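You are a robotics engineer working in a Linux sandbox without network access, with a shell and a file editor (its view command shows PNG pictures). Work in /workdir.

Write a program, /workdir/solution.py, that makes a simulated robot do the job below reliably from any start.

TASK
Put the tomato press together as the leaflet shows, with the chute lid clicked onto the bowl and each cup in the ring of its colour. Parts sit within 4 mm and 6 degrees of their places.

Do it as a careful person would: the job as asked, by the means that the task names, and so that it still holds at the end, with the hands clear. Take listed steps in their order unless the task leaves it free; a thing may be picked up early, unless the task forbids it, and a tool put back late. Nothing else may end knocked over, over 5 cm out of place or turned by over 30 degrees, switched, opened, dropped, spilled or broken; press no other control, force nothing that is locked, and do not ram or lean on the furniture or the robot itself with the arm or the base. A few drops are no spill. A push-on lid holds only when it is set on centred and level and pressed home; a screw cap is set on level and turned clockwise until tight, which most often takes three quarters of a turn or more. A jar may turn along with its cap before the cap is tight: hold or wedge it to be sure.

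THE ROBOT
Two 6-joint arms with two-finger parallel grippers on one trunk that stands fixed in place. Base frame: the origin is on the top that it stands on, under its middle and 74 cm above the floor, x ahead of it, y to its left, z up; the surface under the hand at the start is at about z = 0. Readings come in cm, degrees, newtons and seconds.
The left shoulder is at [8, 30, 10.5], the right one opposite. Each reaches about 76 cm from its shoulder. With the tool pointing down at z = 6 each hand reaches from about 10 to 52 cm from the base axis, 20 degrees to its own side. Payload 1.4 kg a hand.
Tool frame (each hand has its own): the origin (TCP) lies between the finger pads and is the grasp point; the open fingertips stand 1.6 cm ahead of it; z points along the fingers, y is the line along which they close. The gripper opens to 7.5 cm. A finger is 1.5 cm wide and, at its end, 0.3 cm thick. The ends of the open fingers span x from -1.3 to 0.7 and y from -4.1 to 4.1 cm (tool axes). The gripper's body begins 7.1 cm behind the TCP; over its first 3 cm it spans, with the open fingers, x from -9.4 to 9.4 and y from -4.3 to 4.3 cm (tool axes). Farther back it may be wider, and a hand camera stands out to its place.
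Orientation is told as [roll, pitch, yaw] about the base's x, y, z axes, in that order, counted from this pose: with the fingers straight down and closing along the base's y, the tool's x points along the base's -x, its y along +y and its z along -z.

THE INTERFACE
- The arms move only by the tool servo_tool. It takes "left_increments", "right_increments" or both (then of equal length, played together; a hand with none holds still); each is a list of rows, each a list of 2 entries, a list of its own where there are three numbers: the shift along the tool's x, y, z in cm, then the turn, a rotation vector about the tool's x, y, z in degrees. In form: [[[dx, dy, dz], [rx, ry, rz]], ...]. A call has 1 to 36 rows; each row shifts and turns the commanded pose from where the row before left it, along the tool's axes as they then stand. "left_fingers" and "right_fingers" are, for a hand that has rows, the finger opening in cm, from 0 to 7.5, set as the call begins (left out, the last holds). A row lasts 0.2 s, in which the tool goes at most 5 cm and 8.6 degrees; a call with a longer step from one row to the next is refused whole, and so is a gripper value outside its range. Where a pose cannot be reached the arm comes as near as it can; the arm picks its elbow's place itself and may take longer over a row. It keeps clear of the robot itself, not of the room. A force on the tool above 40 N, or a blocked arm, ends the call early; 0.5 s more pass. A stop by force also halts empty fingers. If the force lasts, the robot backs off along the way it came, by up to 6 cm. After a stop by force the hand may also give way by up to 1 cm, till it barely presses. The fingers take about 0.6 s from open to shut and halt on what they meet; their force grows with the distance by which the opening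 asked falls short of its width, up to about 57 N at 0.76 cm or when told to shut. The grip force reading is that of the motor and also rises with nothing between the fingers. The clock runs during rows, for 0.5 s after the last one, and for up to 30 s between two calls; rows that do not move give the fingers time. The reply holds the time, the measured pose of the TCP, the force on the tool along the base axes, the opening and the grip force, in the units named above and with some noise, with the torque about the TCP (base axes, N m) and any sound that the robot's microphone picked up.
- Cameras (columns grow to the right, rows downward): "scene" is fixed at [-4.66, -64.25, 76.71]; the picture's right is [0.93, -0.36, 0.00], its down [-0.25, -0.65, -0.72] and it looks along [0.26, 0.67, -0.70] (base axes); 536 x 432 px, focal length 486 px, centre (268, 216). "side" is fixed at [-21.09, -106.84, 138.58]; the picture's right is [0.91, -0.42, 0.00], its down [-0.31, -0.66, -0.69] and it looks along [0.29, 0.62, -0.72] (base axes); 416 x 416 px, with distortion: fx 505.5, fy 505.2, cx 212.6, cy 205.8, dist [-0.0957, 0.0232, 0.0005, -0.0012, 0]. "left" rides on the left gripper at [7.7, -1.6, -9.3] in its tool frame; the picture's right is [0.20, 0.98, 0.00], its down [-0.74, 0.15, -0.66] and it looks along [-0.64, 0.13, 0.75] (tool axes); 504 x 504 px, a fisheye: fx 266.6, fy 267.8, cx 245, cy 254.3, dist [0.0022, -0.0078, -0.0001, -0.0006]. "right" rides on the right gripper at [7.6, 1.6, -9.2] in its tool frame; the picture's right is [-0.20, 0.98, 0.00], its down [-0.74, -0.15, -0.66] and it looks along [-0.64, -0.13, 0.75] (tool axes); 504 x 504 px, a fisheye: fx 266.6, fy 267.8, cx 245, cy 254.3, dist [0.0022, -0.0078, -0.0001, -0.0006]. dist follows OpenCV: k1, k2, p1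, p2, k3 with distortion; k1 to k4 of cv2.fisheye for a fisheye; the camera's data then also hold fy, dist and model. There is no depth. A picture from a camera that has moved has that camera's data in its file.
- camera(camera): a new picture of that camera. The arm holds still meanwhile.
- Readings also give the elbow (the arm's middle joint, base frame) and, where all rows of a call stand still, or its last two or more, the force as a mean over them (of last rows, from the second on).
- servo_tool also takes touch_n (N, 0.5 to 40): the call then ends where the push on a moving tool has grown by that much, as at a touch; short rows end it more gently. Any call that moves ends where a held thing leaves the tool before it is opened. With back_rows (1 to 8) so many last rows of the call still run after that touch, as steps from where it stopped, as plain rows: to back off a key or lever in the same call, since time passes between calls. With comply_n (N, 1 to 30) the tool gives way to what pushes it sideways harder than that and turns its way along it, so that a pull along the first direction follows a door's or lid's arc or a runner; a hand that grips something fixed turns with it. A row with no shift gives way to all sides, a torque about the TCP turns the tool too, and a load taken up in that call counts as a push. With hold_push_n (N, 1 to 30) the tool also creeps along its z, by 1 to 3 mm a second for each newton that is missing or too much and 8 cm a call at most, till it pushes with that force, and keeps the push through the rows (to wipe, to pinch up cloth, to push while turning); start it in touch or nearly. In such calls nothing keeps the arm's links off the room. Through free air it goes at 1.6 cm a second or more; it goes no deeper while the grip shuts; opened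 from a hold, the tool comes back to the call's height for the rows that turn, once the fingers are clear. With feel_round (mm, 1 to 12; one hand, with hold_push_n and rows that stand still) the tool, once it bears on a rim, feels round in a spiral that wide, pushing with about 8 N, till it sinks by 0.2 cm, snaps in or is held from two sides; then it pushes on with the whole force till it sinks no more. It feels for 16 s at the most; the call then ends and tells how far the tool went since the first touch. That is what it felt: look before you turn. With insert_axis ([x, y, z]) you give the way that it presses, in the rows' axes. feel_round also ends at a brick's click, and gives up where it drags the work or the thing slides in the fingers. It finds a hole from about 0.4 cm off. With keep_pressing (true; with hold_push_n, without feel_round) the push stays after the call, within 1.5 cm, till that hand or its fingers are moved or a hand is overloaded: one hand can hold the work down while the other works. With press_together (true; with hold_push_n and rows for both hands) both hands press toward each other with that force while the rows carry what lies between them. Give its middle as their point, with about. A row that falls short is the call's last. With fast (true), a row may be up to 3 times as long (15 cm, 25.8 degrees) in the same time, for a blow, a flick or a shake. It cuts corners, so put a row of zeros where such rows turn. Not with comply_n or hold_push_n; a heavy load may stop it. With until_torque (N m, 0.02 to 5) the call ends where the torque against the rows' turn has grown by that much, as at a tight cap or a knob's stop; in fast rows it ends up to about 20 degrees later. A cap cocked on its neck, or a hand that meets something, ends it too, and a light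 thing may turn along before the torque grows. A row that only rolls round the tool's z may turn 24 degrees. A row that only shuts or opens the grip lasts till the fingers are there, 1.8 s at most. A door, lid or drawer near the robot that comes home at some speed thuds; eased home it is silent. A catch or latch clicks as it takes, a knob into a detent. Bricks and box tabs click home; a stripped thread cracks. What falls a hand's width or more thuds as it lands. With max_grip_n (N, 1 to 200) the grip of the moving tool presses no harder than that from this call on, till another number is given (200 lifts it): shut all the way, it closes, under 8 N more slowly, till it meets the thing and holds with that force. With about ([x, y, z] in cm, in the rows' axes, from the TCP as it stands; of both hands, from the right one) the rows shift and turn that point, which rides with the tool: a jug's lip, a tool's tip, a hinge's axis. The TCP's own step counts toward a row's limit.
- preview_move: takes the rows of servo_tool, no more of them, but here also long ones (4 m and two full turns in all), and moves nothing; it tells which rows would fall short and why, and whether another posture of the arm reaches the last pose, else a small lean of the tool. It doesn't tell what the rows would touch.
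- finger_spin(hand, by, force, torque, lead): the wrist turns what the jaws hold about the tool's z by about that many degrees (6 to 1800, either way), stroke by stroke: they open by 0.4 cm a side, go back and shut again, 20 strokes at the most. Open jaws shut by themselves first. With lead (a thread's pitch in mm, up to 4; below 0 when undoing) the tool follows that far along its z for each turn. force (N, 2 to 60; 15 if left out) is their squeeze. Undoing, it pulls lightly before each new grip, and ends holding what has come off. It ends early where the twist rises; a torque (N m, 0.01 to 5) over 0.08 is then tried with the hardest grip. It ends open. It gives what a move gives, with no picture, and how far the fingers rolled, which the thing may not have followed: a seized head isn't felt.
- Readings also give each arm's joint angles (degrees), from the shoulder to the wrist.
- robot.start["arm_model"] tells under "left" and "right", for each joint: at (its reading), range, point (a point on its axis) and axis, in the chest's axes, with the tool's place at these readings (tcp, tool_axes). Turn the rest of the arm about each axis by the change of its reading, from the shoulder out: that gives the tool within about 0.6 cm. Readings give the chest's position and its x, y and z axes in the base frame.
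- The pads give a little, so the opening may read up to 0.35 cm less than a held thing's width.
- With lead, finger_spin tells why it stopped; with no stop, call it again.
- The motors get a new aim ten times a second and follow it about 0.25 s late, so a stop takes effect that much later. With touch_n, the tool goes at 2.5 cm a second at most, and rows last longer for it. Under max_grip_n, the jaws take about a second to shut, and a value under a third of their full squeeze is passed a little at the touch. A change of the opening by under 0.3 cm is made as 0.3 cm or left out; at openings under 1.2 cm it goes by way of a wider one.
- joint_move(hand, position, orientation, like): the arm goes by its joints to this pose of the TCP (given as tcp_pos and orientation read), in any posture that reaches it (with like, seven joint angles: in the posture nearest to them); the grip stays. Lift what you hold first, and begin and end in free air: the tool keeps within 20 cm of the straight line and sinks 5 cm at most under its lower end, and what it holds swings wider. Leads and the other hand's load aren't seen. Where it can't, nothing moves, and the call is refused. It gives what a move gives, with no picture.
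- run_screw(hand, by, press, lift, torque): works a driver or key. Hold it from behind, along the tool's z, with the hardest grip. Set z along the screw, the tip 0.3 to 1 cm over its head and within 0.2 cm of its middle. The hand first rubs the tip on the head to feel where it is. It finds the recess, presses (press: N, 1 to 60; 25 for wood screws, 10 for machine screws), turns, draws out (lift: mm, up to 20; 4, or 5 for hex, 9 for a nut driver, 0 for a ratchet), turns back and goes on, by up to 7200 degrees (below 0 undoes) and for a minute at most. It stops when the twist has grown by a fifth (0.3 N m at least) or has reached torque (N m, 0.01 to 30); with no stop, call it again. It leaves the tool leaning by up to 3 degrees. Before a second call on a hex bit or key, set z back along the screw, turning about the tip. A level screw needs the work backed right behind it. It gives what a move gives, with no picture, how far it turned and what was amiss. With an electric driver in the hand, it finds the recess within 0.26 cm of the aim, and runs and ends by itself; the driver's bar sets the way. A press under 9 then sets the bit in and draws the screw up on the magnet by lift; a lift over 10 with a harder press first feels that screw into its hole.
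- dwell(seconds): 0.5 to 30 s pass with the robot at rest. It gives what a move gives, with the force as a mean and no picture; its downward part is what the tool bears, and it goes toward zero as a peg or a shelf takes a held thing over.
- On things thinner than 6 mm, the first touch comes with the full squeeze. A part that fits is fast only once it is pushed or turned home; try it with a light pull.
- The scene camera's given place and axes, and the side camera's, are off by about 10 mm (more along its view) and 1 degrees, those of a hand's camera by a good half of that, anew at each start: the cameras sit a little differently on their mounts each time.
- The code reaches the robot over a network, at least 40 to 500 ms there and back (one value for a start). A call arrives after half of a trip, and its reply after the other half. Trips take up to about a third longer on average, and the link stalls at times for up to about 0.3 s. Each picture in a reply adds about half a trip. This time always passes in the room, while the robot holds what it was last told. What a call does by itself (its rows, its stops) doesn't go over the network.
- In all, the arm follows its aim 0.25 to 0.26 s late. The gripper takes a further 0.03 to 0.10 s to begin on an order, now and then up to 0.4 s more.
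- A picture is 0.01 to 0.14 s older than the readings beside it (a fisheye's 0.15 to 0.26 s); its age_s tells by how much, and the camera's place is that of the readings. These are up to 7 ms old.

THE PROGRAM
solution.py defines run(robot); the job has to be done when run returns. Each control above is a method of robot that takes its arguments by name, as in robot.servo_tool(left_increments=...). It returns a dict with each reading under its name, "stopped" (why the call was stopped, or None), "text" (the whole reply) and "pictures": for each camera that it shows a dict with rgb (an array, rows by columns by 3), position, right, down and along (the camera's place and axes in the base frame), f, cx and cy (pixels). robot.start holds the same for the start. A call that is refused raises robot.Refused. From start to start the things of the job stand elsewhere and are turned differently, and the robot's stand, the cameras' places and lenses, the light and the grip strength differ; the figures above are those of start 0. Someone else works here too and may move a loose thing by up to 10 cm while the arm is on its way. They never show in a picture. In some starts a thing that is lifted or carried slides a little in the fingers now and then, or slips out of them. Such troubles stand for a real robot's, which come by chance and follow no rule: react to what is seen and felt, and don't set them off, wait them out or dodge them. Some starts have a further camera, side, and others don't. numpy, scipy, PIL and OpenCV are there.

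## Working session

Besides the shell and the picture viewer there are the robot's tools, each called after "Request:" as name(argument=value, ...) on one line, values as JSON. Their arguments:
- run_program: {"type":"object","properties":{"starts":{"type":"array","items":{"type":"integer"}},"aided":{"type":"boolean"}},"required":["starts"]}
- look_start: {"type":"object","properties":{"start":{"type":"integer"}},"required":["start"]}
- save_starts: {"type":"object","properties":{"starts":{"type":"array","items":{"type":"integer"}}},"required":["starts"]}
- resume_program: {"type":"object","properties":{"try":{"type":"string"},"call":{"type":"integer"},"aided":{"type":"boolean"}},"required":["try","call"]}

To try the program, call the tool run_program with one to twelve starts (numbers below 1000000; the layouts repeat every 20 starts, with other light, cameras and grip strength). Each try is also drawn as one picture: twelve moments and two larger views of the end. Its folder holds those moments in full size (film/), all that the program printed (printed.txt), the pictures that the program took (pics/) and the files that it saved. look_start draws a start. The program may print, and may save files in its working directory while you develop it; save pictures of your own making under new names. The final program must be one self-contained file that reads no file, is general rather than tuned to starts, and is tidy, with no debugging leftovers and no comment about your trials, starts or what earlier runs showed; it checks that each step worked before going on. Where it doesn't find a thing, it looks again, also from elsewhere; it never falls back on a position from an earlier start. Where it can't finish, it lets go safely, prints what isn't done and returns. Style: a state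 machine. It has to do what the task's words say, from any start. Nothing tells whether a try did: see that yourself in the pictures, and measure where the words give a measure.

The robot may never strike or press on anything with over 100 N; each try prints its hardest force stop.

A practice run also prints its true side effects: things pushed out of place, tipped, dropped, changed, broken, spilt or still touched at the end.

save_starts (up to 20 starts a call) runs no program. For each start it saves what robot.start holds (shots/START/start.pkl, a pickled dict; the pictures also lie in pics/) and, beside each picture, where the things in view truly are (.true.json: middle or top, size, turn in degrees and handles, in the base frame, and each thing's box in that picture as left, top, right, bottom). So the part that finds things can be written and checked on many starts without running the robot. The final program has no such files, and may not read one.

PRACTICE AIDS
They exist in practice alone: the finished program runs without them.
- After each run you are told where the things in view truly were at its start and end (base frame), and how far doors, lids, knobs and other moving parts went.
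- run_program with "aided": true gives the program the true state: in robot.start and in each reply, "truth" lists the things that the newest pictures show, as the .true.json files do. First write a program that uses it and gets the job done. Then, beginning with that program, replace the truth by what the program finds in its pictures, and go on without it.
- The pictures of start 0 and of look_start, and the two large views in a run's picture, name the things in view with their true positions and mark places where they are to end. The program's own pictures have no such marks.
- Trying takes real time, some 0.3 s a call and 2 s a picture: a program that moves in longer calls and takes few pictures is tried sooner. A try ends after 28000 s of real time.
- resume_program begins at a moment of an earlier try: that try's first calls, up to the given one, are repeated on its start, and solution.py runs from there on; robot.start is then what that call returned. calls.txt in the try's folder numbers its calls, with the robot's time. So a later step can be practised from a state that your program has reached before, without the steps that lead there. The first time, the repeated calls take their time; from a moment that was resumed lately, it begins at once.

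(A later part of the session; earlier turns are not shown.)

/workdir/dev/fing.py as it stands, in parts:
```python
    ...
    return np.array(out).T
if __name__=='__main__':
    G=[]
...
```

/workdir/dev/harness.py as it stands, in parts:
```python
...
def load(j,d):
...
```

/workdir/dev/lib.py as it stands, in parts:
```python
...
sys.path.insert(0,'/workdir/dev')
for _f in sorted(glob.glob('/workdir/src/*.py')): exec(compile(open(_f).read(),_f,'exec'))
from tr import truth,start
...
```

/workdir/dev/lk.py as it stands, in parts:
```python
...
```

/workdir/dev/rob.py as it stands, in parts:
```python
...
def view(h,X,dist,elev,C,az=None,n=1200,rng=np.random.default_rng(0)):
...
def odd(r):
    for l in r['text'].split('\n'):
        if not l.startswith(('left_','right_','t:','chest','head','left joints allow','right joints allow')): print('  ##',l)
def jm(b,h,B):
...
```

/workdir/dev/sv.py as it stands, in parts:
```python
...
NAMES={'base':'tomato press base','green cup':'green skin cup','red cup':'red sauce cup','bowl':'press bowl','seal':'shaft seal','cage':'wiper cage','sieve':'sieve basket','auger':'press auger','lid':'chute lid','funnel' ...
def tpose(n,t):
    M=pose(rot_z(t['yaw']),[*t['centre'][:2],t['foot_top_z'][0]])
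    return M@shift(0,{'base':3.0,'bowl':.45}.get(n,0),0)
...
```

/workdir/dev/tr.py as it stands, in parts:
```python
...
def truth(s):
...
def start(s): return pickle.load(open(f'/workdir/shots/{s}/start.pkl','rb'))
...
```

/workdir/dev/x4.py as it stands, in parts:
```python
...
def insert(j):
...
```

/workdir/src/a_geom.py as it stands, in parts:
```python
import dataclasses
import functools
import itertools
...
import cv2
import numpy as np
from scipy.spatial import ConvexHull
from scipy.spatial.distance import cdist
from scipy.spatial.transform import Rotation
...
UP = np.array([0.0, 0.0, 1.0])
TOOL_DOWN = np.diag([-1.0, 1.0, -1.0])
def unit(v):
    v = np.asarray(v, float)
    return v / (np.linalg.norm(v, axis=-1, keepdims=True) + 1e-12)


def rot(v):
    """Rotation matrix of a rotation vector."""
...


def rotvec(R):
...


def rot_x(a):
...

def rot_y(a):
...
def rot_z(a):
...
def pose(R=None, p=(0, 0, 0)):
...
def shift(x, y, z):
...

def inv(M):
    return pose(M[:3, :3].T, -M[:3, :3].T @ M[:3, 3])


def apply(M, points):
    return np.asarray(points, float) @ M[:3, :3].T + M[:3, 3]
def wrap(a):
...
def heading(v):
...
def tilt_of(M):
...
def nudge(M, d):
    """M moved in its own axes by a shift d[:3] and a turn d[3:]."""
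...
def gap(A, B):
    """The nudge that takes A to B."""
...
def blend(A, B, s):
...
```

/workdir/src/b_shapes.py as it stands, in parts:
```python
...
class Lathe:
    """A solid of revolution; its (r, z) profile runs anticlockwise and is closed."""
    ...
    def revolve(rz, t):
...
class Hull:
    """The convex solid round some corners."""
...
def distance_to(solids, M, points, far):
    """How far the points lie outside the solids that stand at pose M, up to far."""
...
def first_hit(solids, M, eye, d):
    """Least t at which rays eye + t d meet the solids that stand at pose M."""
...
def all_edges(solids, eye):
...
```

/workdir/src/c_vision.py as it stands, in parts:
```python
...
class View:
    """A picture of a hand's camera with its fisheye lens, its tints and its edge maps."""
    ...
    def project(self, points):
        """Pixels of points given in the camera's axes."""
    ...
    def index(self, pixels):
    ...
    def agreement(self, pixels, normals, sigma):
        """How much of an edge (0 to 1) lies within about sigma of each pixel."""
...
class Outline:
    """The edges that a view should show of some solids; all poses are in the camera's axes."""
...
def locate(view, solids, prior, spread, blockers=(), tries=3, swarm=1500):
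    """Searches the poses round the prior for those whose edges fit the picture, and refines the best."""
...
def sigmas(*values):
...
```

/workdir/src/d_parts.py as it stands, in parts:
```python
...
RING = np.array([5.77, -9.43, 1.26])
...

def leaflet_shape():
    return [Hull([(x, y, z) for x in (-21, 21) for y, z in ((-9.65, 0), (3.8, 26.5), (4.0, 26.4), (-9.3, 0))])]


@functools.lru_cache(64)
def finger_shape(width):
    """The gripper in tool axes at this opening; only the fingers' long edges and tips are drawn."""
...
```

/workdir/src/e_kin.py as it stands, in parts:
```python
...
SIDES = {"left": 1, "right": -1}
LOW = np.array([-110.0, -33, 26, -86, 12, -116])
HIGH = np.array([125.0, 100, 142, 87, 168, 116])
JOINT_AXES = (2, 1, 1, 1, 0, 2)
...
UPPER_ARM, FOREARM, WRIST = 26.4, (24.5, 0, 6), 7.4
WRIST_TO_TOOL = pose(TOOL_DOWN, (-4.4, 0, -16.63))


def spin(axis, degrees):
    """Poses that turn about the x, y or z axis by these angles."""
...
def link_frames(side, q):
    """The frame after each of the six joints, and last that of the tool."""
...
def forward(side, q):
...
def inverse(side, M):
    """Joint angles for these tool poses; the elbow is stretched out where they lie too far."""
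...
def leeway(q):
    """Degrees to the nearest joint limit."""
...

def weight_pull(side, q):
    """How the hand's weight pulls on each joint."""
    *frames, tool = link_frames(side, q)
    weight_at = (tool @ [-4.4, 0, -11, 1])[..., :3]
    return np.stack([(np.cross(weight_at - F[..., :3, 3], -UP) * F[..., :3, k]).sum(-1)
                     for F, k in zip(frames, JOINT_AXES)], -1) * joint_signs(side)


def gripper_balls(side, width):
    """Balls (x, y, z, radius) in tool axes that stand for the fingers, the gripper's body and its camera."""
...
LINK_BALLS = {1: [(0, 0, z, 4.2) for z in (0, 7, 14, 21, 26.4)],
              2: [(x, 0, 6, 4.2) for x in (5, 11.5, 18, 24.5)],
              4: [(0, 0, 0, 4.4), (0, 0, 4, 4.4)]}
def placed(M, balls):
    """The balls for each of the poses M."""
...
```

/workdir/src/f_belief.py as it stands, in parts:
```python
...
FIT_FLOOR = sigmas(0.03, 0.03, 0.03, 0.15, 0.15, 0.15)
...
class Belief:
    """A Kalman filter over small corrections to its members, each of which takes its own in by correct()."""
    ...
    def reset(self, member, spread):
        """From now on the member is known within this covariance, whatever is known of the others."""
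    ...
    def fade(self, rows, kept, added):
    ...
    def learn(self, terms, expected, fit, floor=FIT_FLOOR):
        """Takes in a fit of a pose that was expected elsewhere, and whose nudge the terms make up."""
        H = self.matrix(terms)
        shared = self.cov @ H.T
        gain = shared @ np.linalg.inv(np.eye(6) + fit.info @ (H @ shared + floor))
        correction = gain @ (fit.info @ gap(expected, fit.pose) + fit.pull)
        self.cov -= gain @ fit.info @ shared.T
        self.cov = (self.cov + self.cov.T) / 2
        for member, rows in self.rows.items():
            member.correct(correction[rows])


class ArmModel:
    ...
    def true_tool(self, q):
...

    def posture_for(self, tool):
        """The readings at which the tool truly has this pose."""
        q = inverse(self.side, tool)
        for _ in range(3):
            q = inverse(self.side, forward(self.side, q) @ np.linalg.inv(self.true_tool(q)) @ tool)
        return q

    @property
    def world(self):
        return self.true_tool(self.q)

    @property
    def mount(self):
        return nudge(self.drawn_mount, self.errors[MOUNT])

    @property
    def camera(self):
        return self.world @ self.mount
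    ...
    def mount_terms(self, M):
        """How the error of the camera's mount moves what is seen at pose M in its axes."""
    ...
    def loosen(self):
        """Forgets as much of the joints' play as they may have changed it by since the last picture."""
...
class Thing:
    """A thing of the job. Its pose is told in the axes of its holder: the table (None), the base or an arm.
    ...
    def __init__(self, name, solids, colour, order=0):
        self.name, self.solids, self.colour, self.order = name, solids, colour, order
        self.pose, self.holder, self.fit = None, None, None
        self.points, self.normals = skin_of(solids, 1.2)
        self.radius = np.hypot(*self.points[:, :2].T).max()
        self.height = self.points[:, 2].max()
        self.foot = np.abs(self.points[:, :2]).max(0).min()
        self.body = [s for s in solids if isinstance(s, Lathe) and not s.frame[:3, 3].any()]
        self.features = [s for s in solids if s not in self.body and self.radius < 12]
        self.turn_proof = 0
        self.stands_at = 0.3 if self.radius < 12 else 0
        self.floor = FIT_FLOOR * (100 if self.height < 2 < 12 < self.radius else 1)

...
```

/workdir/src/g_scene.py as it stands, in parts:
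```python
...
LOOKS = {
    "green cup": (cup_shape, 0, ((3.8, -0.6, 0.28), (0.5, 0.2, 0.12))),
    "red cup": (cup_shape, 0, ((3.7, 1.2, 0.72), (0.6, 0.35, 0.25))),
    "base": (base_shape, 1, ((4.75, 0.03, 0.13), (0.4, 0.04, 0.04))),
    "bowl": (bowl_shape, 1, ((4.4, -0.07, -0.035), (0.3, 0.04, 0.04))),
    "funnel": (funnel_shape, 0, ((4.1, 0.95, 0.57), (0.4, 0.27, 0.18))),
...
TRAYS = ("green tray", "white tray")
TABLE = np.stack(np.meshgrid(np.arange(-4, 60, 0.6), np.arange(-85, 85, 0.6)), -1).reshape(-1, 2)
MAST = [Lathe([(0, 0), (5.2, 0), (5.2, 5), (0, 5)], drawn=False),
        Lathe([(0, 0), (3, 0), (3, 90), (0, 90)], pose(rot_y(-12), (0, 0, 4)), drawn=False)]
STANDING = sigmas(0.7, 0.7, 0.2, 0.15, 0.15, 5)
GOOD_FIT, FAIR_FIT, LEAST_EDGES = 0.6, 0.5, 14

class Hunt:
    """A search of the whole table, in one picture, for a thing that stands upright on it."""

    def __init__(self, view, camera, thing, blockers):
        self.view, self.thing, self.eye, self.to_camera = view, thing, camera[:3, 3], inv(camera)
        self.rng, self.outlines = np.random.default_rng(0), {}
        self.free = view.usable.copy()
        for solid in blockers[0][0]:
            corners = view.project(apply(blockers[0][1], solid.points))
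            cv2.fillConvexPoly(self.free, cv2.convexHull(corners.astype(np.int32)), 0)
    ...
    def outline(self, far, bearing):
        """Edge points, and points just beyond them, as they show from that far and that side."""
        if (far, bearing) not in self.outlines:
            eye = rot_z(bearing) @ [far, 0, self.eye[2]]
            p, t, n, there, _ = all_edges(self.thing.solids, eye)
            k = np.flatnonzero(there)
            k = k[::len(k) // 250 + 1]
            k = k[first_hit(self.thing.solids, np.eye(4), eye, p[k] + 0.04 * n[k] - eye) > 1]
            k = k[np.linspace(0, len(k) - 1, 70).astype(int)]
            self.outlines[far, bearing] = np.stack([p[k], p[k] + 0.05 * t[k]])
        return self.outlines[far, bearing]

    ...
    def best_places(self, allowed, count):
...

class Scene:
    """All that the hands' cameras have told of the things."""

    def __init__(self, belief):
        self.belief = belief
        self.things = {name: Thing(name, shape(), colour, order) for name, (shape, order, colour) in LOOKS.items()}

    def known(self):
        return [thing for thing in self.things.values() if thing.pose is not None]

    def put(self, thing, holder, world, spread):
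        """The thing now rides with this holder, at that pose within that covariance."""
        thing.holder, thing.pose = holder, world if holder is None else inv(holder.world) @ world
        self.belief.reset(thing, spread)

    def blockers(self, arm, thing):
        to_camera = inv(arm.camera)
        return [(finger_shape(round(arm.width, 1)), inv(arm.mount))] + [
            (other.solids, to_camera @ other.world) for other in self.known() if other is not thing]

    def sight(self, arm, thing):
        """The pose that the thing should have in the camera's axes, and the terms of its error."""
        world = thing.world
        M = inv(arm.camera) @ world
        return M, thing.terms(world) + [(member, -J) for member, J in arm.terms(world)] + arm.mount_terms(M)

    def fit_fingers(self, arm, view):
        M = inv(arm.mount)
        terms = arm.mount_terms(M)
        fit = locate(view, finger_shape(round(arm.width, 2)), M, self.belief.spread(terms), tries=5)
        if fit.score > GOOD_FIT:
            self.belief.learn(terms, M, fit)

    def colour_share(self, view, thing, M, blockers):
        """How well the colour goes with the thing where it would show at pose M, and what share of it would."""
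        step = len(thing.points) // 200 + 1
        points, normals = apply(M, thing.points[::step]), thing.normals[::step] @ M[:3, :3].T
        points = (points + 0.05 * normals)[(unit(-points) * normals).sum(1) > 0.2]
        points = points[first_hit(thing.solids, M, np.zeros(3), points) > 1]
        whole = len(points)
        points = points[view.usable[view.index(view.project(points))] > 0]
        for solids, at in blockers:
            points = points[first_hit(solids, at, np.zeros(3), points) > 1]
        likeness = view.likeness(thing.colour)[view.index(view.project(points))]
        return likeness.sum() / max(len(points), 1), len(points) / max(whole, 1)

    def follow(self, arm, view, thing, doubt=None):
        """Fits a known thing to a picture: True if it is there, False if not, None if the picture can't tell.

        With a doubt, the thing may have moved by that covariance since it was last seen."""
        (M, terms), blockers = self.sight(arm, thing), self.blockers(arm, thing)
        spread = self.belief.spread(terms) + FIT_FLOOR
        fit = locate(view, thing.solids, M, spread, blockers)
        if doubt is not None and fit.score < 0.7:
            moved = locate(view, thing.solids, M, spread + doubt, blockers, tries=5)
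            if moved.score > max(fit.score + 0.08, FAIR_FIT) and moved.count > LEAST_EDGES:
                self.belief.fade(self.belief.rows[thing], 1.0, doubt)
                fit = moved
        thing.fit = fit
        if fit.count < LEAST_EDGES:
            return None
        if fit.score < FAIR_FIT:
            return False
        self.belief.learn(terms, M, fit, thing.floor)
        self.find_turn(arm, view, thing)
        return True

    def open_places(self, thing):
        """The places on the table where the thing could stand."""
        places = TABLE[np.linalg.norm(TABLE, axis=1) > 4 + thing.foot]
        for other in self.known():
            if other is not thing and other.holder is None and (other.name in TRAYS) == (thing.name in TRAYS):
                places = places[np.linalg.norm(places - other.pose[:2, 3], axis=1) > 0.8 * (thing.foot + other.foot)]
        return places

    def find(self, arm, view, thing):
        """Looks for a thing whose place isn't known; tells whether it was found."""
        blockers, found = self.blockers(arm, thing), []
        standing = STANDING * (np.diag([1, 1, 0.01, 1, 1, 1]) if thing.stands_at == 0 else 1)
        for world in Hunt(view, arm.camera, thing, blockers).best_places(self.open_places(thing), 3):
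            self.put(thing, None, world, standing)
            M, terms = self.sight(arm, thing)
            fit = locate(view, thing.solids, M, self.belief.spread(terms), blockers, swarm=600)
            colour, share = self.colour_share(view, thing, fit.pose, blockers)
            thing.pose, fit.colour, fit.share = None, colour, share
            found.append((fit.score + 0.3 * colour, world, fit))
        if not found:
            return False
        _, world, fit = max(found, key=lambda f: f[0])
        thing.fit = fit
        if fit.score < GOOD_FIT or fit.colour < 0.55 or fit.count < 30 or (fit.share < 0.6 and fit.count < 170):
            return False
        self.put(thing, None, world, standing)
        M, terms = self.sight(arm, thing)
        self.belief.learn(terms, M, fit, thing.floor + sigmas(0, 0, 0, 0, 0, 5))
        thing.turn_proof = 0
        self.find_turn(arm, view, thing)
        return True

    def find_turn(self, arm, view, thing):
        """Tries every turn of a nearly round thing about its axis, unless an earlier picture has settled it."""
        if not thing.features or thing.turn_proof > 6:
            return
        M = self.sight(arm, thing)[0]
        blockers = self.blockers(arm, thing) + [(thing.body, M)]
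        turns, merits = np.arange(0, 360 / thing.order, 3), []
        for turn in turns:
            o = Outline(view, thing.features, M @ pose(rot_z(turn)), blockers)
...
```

```bash
cd /workdir && grep -h -A12 "fingers (4.2" runs/010*/log.txt | sed -E 's/(look[^;]*;[^;]*;[^;]*);.*/\1/' | cut -c1-170 | head -40; python - <<'E'
import pickle
s=pickle.load(open('/workdir/shots/0/start.pkl','rb')); print([k for k in s]); print(s['text'][:1500])
E
```

```text
    fingers (4.2,) -> 4.2 0.1
    move#93 l n5 err -0.08 0.04 0.04 dq 0.4 F [0.6, -1.4, -3.6] w 4.22 
  look24#94 l True seal 0.62/90 d0.38 a0.6; base 0.94/79 d0.07 a0.1; sieve 0.72/99 d0.11 a0.1
     inhand -0.09 -0.23 -0.15 -0.53 0.17 0.02 | off seat -20.57 -6.03 -8.29 tilt 0.9 yaw -121.2
     truth -20.37 -6.19 3.00 [2.4, 3.6] tilt 0 yaw 178.0 | est -20.57 -6.04 2.71
carry #94 seal 220s
    move#95 l n29 err -0.09 0.13 0.19 dq 0.4 F [-5.3, 6.2, -5.9] w 4.22 
  look25#96 l True seal 0.59/90 d0.04 a0.1; green cup 0.71/22 d0.19 a0.1; red cup 0.61/102 d0.35 a0.5
     inhand -0.10 -0.25 -0.17 -0.62 0.16 0.02 | off seat -0.18 0.05 7.05 tilt 0.2 yaw 166.0
     truth -0.40 -0.16 18.30 [17.7, 19.0] tilt 1 yaw 105.0 | est -0.18 0.04 18.05
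insert #96 seal 231s
    move#97 l n3 err 0.12 0.05 -0.38 dq 0.4 F [6.9, -6.2, 3.9] w 4.22 
    move#98 l n7 err 0.09 -0.04 -0.22 dq 0.7 F [7.3, -6.2, 3.5] w 4.33 
['stopped', 'text', 't', 'left_tcp_pos', 'left_orientation', 'left_force', 'left_ft_torque', 'left_gripper_width', 'left_grasp_force', 'left_joint angles', 'left_elbow', 'right_tcp_pos', 'right_orientation', 'right_force', 'right_ft_torque', 'right_gripper_width', 'right_grasp_force', 'right_joint angles', 'right_elbow', 'chest position', 'chest axes', 'pictures', 'arm_model']
t: 0.0
left_tcp_pos: [39.83, 29.43, 11.46]
left_orientation: [-0.7, 0.6, 0.4]
left_force: [0.6, -0.7, -0.4]
left_ft_torque: [-0.02, -0.04, 0.02]
left_gripper_width: 7.5
left_grasp_force: 0.0
left_joint angles: [0.5, 25.3, 0.0, 76.1, 79.2, 89.3, 0.9]
left_elbow: [19.31, 29.9, 34.41]
right_tcp_pos: [39.75, -29.45, 12.22]
right_orientation: [0.7, 1.3, -0.3]
right_force: [0.1, -0.5, -0.4]
right_ft_torque: [0.0, -0.01, 0.05]
right_gripper_width: 7.5
right_grasp_force: 0.1
right_joint angles: [0.5, 25.9, 0.0, 73.6, 81.8, 89.3, 0.8]
right_elbow: [19.49, -29.89, 34.3]
chest position: [-0.0, 0.02, 10.5]
chest axes: [[1.0, 0.0, 0.0], [0.0, 1.0, 0.0], [0.0, 0.0, 1.0]]
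```

```bash
cd /workdir && python dev/lk.py 010 22 23 24 25 26 27 -b 330 380 680 700 -s 500; grep -A28 "^insert #96" runs/010*/log.txt | sed -E 's/(look[^;]*;[^;]*;[^;]*);.*/\1/' | cut -c1-170
```

```text
insert #96 seal 231s
    move#97 l n3 err 0.12 0.05 -0.38 dq 0.4 F [6.9, -6.2, 3.9] w 4.22 
    move#98 l n7 err 0.09 -0.04 -0.22 dq 0.7 F [7.3, -6.2, 3.5] w 4.33 
  look26#99 l True seal 0.73/26 d0.05 a0.0; green cup 0.81/31 d0.17 a0.0; red cup 0.73/115 d0.19 a0.2
     inhand -0.10 -0.24 -0.15 -0.58 0.14 0.02 | off seat 0.12 0.16 1.74 tilt 0.4 yaw 165.4
     truth -0.20 -0.08 12.90 [12.3, 13.6] tilt 1 yaw 104.0 | est 0.12 0.16 12.74
    move#100 l n2 err 0.14 -0.08 -0.14 dq 0.8 F [6.5, -5.8, 2.7] w 4.33 
    move#101 l n2 err 0.03 0.02 -0.05 dq 0.4 F [5.9, -5.9, 2.2] w 4.33 
    move#102 l n6 err 0.21 -0.16 0.41 dq 0.5 F [4.8, -4.7, 2.6] w 4.33 
    move#103 l n3 err 0.17 -0.16 0.25 dq 0.5 F [2.0, -2.8, 2.4] w 4.33 
  look27#104 l None green cup 0.86/31 d0.08 a0.0; red cup 0.75/111 d0.04 a0.2; base 0.79/194 d0.09 a0.2
     inhand -0.10 -0.24 -0.15 -0.58 0.14 0.02 | off seat 0.22 0.19 0.48 tilt 1.1 yaw 165.2
     truth -0.10 -0.09 11.70 [11.1, 12.3] tilt 0 yaw 104.0 | est 0.21 0.18 11.48
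release #104 seal 257s
    fingers (5.24,) -> 5.24 0.2
    move#106 l n4 err -0.05 0.15 -0.34 dq 1.1 F [-3.4, 3.0, -2.9] w 5.24 
    move#107 l n7 err -0.06 0.21 0.40 dq 1.4 F [-5.9, 6.0, -4.3] w 5.24 
  look28#108 l True seal 0.76/55 d0.13 a1.7; green cup 0.66/21 d0.17 a0.1; red cup 0.67/94 d0.05 a0.1
     off seat 0.02 -0.03 -0.02 tilt 1.6 yaw 165.2
     truth 0.01 0.01 11.10 [10.5, 11.7] tilt 0 yaw 104.0 | est 0.03 -0.01 10.98
choose #108 cage 269s
end 269s {'servo_tool': 51, 'nservo_tool': 17, 'rows': 100, 'camera': 10, 'ncamera': 6} cpu 10[ WARN:0@0.022] global loadsave.cpp:275 findDecoder imread_('/workdir/runs/010_start2/look022.jpg'): can't open/read file: check file path/integrity
Traceback (most recent call last):
  File "/workdir/dev/lk.py", line 9, in <module>
    im=cv2.imread(f'{d}/look{int(n):03d}.jpg'); t=im[:34,:330].copy(); im=im[box[1]:box[3],box[0]:box[2]]
                                                  ~~^^^^^^^^^^
TypeError: 'NoneType' object is not subscriptable
```

View /workdir/out/a.png

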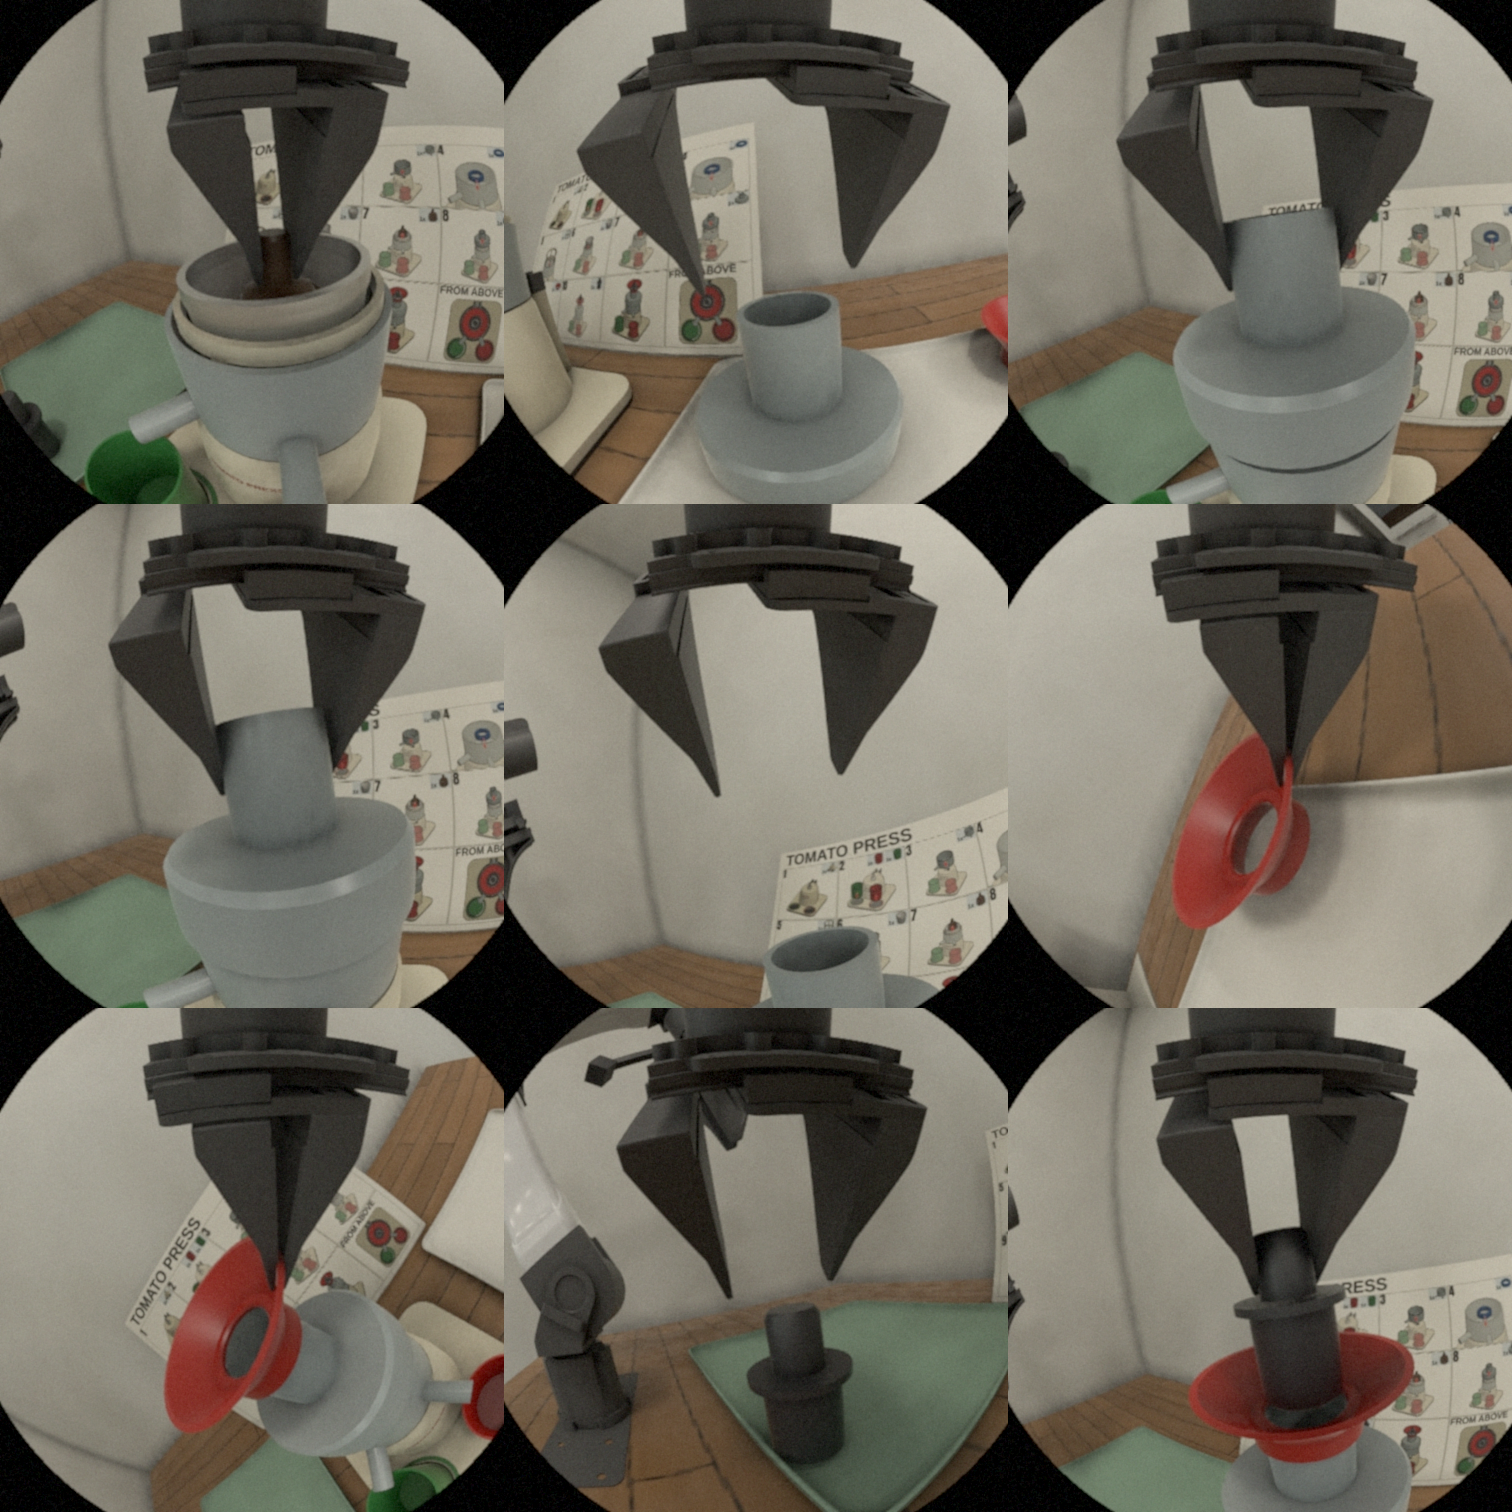

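```bash
cd /workdir && ls runs/010_start2/*.jpg; python dev/lk.py 010 24 25 26 27 28 -b 330 340 680 690 -s 400 -c 3
```

```text
runs/010_start2/look023.jpg
runs/010_start2/look024.jpg
runs/010_start2/look025.jpg
runs/010_start2/look026.jpg
runs/010_start2/look027.jpg
runs/010_start2/look028.jpg
```

View /workdir/out/a.png

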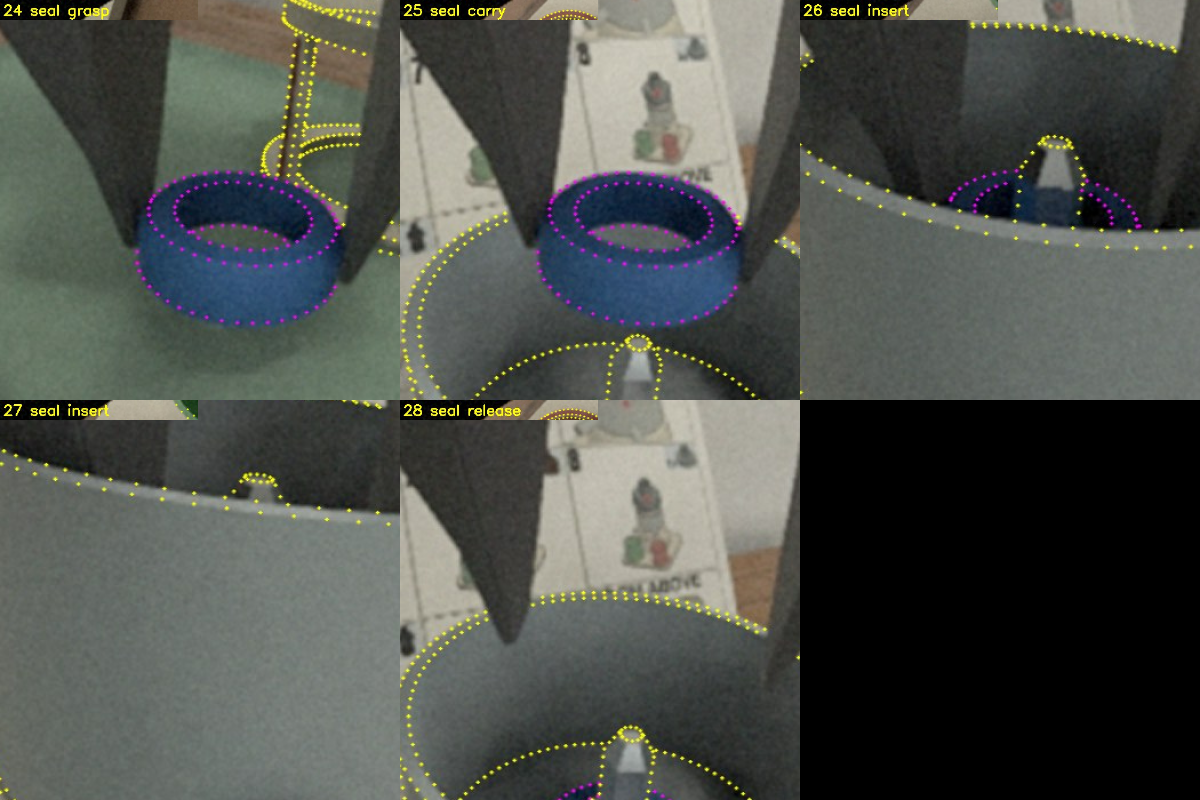

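```bash
cd /workdir && cp -r src /tmp/src_v1 && python - <<'E'
def sub(p,*pairs):
    s=open(p).read()
    for a,b in zip(pairs[::2],pairs[1::2]):
        assert s.count(a)==1,(p,a,s.count(a)); s=s.replace(a,b)
    open(p,'w').write(s)
sub('src/a_geom.py','''def inv(M):
    return pose(M[:3, :3].T, -M[:3, :3].T @ M[:3, 3])


''','', 'import dataclasses\n','import copy\nimport dataclasses\n','import numpy as np\n','import numpy as np\nfrom numpy.linalg import inv, norm\n')
import glob,re
for p in glob.glob('src/*.py'):
    s=open(p).read(); s=s.replace('np.linalg.inv(','inv(').replace('np.linalg.norm(','norm('); open(p,'w').write(s)
sub('src/d_parts.py','''def leaflet_shape():
    return [Hull([(x, y, z) for x in (-21, 21) for y, z in ((-9.65, 0), (3.8, 26.5), (4.0, 26.4), (-9.3, 0))])]


''','')
sub('src/e_kin.py','''def weight_pull(side, q):
    """How the hand's weight pulls on each joint."""
    *frames, tool = link_frames(side, q)
    weight_at = (tool @ [-4.4, 0, -11, 1])[..., :3]
''','''def weight_pull(side, q, point=HAND_MIDDLE):
    """The lever by which a weight at this point of the tool turns each joint."""
    *frames, tool = link_frames(side, q)
    weight_at = (tool @ np.r_[point, 1])[..., :3]
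''','WRIST_TO_TOOL = pose(TOOL_DOWN, (-4.4, 0, -16.63))\n','WRIST_TO_TOOL = pose(TOOL_DOWN, (-4.4, 0, -16.63))\nHAND_MIDDLE = (-4.4, 0, -11)\n',
'''LOW = np.array([-110.0, -33, 26, -86, 12, -116])
HIGH = np.array([125.0, 100, 142, 87, 168, 116])''','''LOW = np.array([-110.0, -33, 26, -85, 12, -116])
HIGH = np.array([125.0, 100, 142, 86, 168, 116])''')
sub('src/f_belief.py','''        self.name, self.solids, self.colour, self.order = name, solids, colour, order
        self.pose, self.holder, self.fit = None, None, None
''','''        self.name, self.shape, self.solids, self.colour, self.order = name, solids, solids, colour, order
        self.pose, self.holder = None, None
''','''    @property
    def world(self):
        return self.pose if''','''    def squash(self, direction, share):
        """Makes a soft ring narrower by that share along a direction in its axes, and longer across it."""
        turn = pose(rot_z(heading(direction)))
        self.solids = [copy.copy(solid) for solid in self.shape]
        for solid in self.solids:
            solid.frame = turn @ np.diag([1 - share, 1 + 0.9 * share, 1, 1]) @ turn.T @ solid.frame

    @property
    def world(self):
        return self.pose if''')
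s=open('src/g_scene.py').read()
i=s.index('class Scene:')
s=s[:i]+'''class Scene:
    """All that the hands' cameras have told of the things."""

    def __init__(self, belief):
        self.belief = belief
        self.things = {name: Thing(name, shape(), colour, order) for name, (shape, order, colour) in LOOKS.items()}
        self.base, self.red_side = self.things["base"], 0.0

    def known(self):
        return [thing for thing in self.things.values() if thing.pose is not None]

    def put(self, thing, holder, world, spread):
        """The thing now rides with this holder, at that pose within that covariance."""
        thing.holder, thing.pose = holder, world if holder is None else inv(holder.world) @ world
        thing.solids = thing.shape
        self.belief.reset(thing, spread)

    def doubt(self, thing, spread):
        self.belief.fade(self.belief.rows[thing], 1.0, spread)

    def blockers(self, arm, thing):
        to_camera = inv(arm.camera)
        return [(finger_shape(round(arm.width, 1)), inv(arm.mount))] + [
            (other.solids, to_camera @ other.world) for other in self.known() if other is not thing]

    @staticmethod
    def sight(arm, world):
        """A pose in the camera's axes, and the terms of the error that the arm adds to it."""
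        M = inv(arm.camera) @ world
        return M, [(member, -J) for member, J in arm.terms(world)] + arm.mount_terms(M)

    def fit_fingers(self, arm, view):
        M = inv(arm.mount)
        terms = arm.mount_terms(M)
        fit = locate(view, finger_shape(round(arm.width, 2)), M, self.belief.spread(terms), tries=5)
        if fit.score > GOOD_FIT:
            self.belief.learn(terms, M, fit)

    def follow(self, arm, view, thing, doubt=None):
        """Fits a known thing to a picture: True if it is there, False if not, None if the picture can't tell.

        With a doubt, the thing may have moved by that covariance since it was last seen."""
        (M, terms), blockers = self.sight(arm, thing.world), self.blockers(arm, thing)
        terms += thing.terms(thing.world)
        spread = self.belief.spread(terms) + FIT_FLOOR
        fit = locate(view, thing.solids, M, spread, blockers)
        if doubt is not None and fit.score < 0.7:
            moved = locate(view, thing.solids, M, spread + doubt, blockers, tries=5)
            if moved.score > max(fit.score + 0.08, FAIR_FIT) and moved.count > LEAST_EDGES:
                self.doubt(thing, doubt)
                fit = moved
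        return self.accept(arm, view, thing, fit, thing.floor)

    def accept(self, arm, view, thing, fit, floor):
        if fit.count < LEAST_EDGES:
            return None
        if fit.score < FAIR_FIT:
            return False
        M, terms = self.sight(arm, thing.world)
        self.belief.learn(terms + thing.terms(thing.world), M, fit, floor)
        if thing is self.base:
            self.read_rings(arm, view)
        else:
            self.find_turn(arm, view, thing)
        return True

    def find(self, arm, view, thing, within=np.inf):
        """Looks for a thing all over the table, or that near its last place; tells whether it was found."""
        places = self.open_places(thing)
        if within < np.inf:
            places = places[norm(places - thing.world[:2, 3], axis=1) < within]
        blockers, found = self.blockers(arm, thing), []
        standing = STANDING * (np.diag([1, 1, 0.01, 1, 1, 1]) if thing.stands_at == 0 else 1)
        for world in Hunt(view, arm.camera, thing, blockers).best_places(places, 3):
            M, terms = self.sight(arm, world)
            fit = locate(view, thing.shape, M, self.belief.spread(terms) + standing, blockers, swarm=600)
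            found.append((fit, *colour_share(view, thing, fit.pose, blockers), world))
        if not found:
            return False
        fit, colour, share, world = max(found, key=lambda f: f[0].score + 0.3 * f[1])
        if fit.score < GOOD_FIT or colour < 0.55 or fit.count < 30 or (share < 0.6 and fit.count < 170):
            return False
        self.put(thing, None, world, standing)
        thing.turn_proof = 0
        return self.accept(arm, view, thing, fit, thing.floor + sigmas(0, 0, 0, 0, 0, 5))

    def open_places(self, thing):
        """The places on the table where the thing could stand."""
        places = TABLE[norm(TABLE, axis=1) > 4 + thing.foot]
        for other in self.known():
            if other is not thing and other.holder is None and (other.name in TRAYS) == (thing.name in TRAYS):
                places = places[norm(places - other.pose[:2, 3], axis=1) > 0.8 * (thing.foot + other.foot)]
        return places

    def find_turn(self, arm, view, thing):
        """Tries every turn of a nearly round thing about its axis, unless an earlier picture has settled it."""
        if not thing.features or thing.turn_proof > 6 or thing.holder is not None:
            return
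        M = inv(arm.camera) @ thing.world
        blockers = self.blockers(arm, thing) + [(thing.body, M)]
        turns, merits = np.arange(0, 360 / thing.order, 3), []
        for turn in turns:
            o = Outline(view, thing.features, M @ pose(rot_z(turn)), blockers)
            merits.append((view.agreement(o.pixels, o.normals, 1.5) - 0.35) @ o.weight if len(o.ids) else 0)
        merits, best = np.array(merits), turns[np.argmax(merits)]
        proof = merits.max() - merits[np.abs(wrap((turns - best) * thing.order)) > 25].max()
        if proof > thing.turn_proof:
            thing.turn_proof = proof
            self.belief.turn(thing, wrap(best * thing.order) / thing.order, 3)

    def read_rings(self, arm, view):
        """Gathers on which side of the base the red ring lies: it is the redder one."""
        circle = Lathe.revolve([[3.7, 0.05]], np.linspace(0, 2 * np.pi, 40))
        for side in (-1, 1):
            points = apply(inv(arm.camera) @ self.base.world, circle + RING * [side, 1, 1])
            points = visible(view, points, self.blockers(arm, None))
            self.red_side += side * view.tints[view.index(view.project(points))][:, 1].sum()
'''
s=s.replace('''class Hunt:
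''','''def visible(view, points, blockers):
    """Those of the points, in the camera's axes, that the picture shows."""
    points = points[view.usable[view.index(view.project(points))] > 0]
    for solids, at in blockers:
        points = points[first_hit(solids, at, np.zeros(3), points) > 1]
    return points


def colour_share(view, thing, M, blockers):
    """How well the colour goes with the thing where it would show at pose M, and what share of it would."""
    step = len(thing.points) // 200 + 1
    points, normals = apply(M, thing.points[::step]), thing.normals[::step] @ M[:3, :3].T
    points = (points + 0.05 * normals)[(unit(-points) * normals).sum(1) > 0.2]
    points = points[first_hit(thing.shape, M, np.zeros(3), points) > 1]
    shown = visible(view, points, blockers)
    likeness = view.likeness(thing.colour)[view.index(view.project(shown))]
    return likeness.sum() / max(len(shown), 1), len(shown) / max(len(points), 1)


class Hunt:
''')
s=s.replace("all_edges(self.thing.solids, eye)","all_edges(self.thing.shape, eye)").replace("first_hit(self.thing.solids, np.eye(4)","first_hit(self.thing.shape, np.eye(4)")
open('src/g_scene.py','w').write(s)
E
cat > src/h_arm.py <<'E'
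# ---------------------------------------------------------------- moving an arm

ROWS_A_CALL = 36
WIDE_OPEN = 7.5
STIFFNESS = np.array([140.0, 140, 140, 20, 20, 20])  # N cm a degree
# Degrees by which each joint lags: always, by friction, by the hand's weight, by the friction under that weight.
LAG = np.array([[0, 0.36, 0, 0], [0, 0.1, -0.1, 0.85], [0, 0.3, -0.1, 0.5],
                [0.1, 0.66, -1.5, 0.75], [0, 0.58, -1.5, 0.75], [0, 0.52, 0, 0]])


class Stopped(Exception):
    """A move that should have gone through free air did not."""


def camera_pose(picture):
    u, _, vt = np.linalg.svd(np.array([picture[k] for k in ("right", "down", "along")]).T)
    return pose(u @ vt, picture["position"])


class Arm(ArmModel):
    """An arm whose soft joints are led by as much as their friction and their load hold them back."""

    def __init__(self, robot, name, belief):
        super().__init__(name, belief)
        self.robot = robot
        self.read(robot.start)
        self.aim = forward(self.side, self.q)
        self.drawn_mount = inv(self.aim) @ camera_pose(robot.start["pictures"][name])
        self.lag, self.lag_spread = LAG.copy(), np.tile(sigmas(0.4, 0.1, 0.2, 0.1), (6, 1, 1))
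        self.weight, self.weight_at, self.heard = 0.0, np.zeros(3), ""

    def read(self, reply):
        roll, pitch, yaw = reply[self.name + "_orientation"]
        tool = pose(rot_z(yaw) @ rot_y(pitch) @ rot_x(roll) @ TOOL_DOWN, reply[self.name + "_tcp_pos"])
        self.q, self.width = inverse(self.side, tool), reply[self.name + "_gripper_width"]

    def look(self):
        picture = self.robot.camera(camera=self.name)["pictures"][self.name]
        self.q = inverse(self.side, camera_pose(picture) @ inv(self.drawn_mount))
        self.loosen()
        return View(picture)

    def command(self, tools, fingers=None):
        """Sends the aim through these poses, a row or more for each; tells why it stopped, if it did."""
        rows = []
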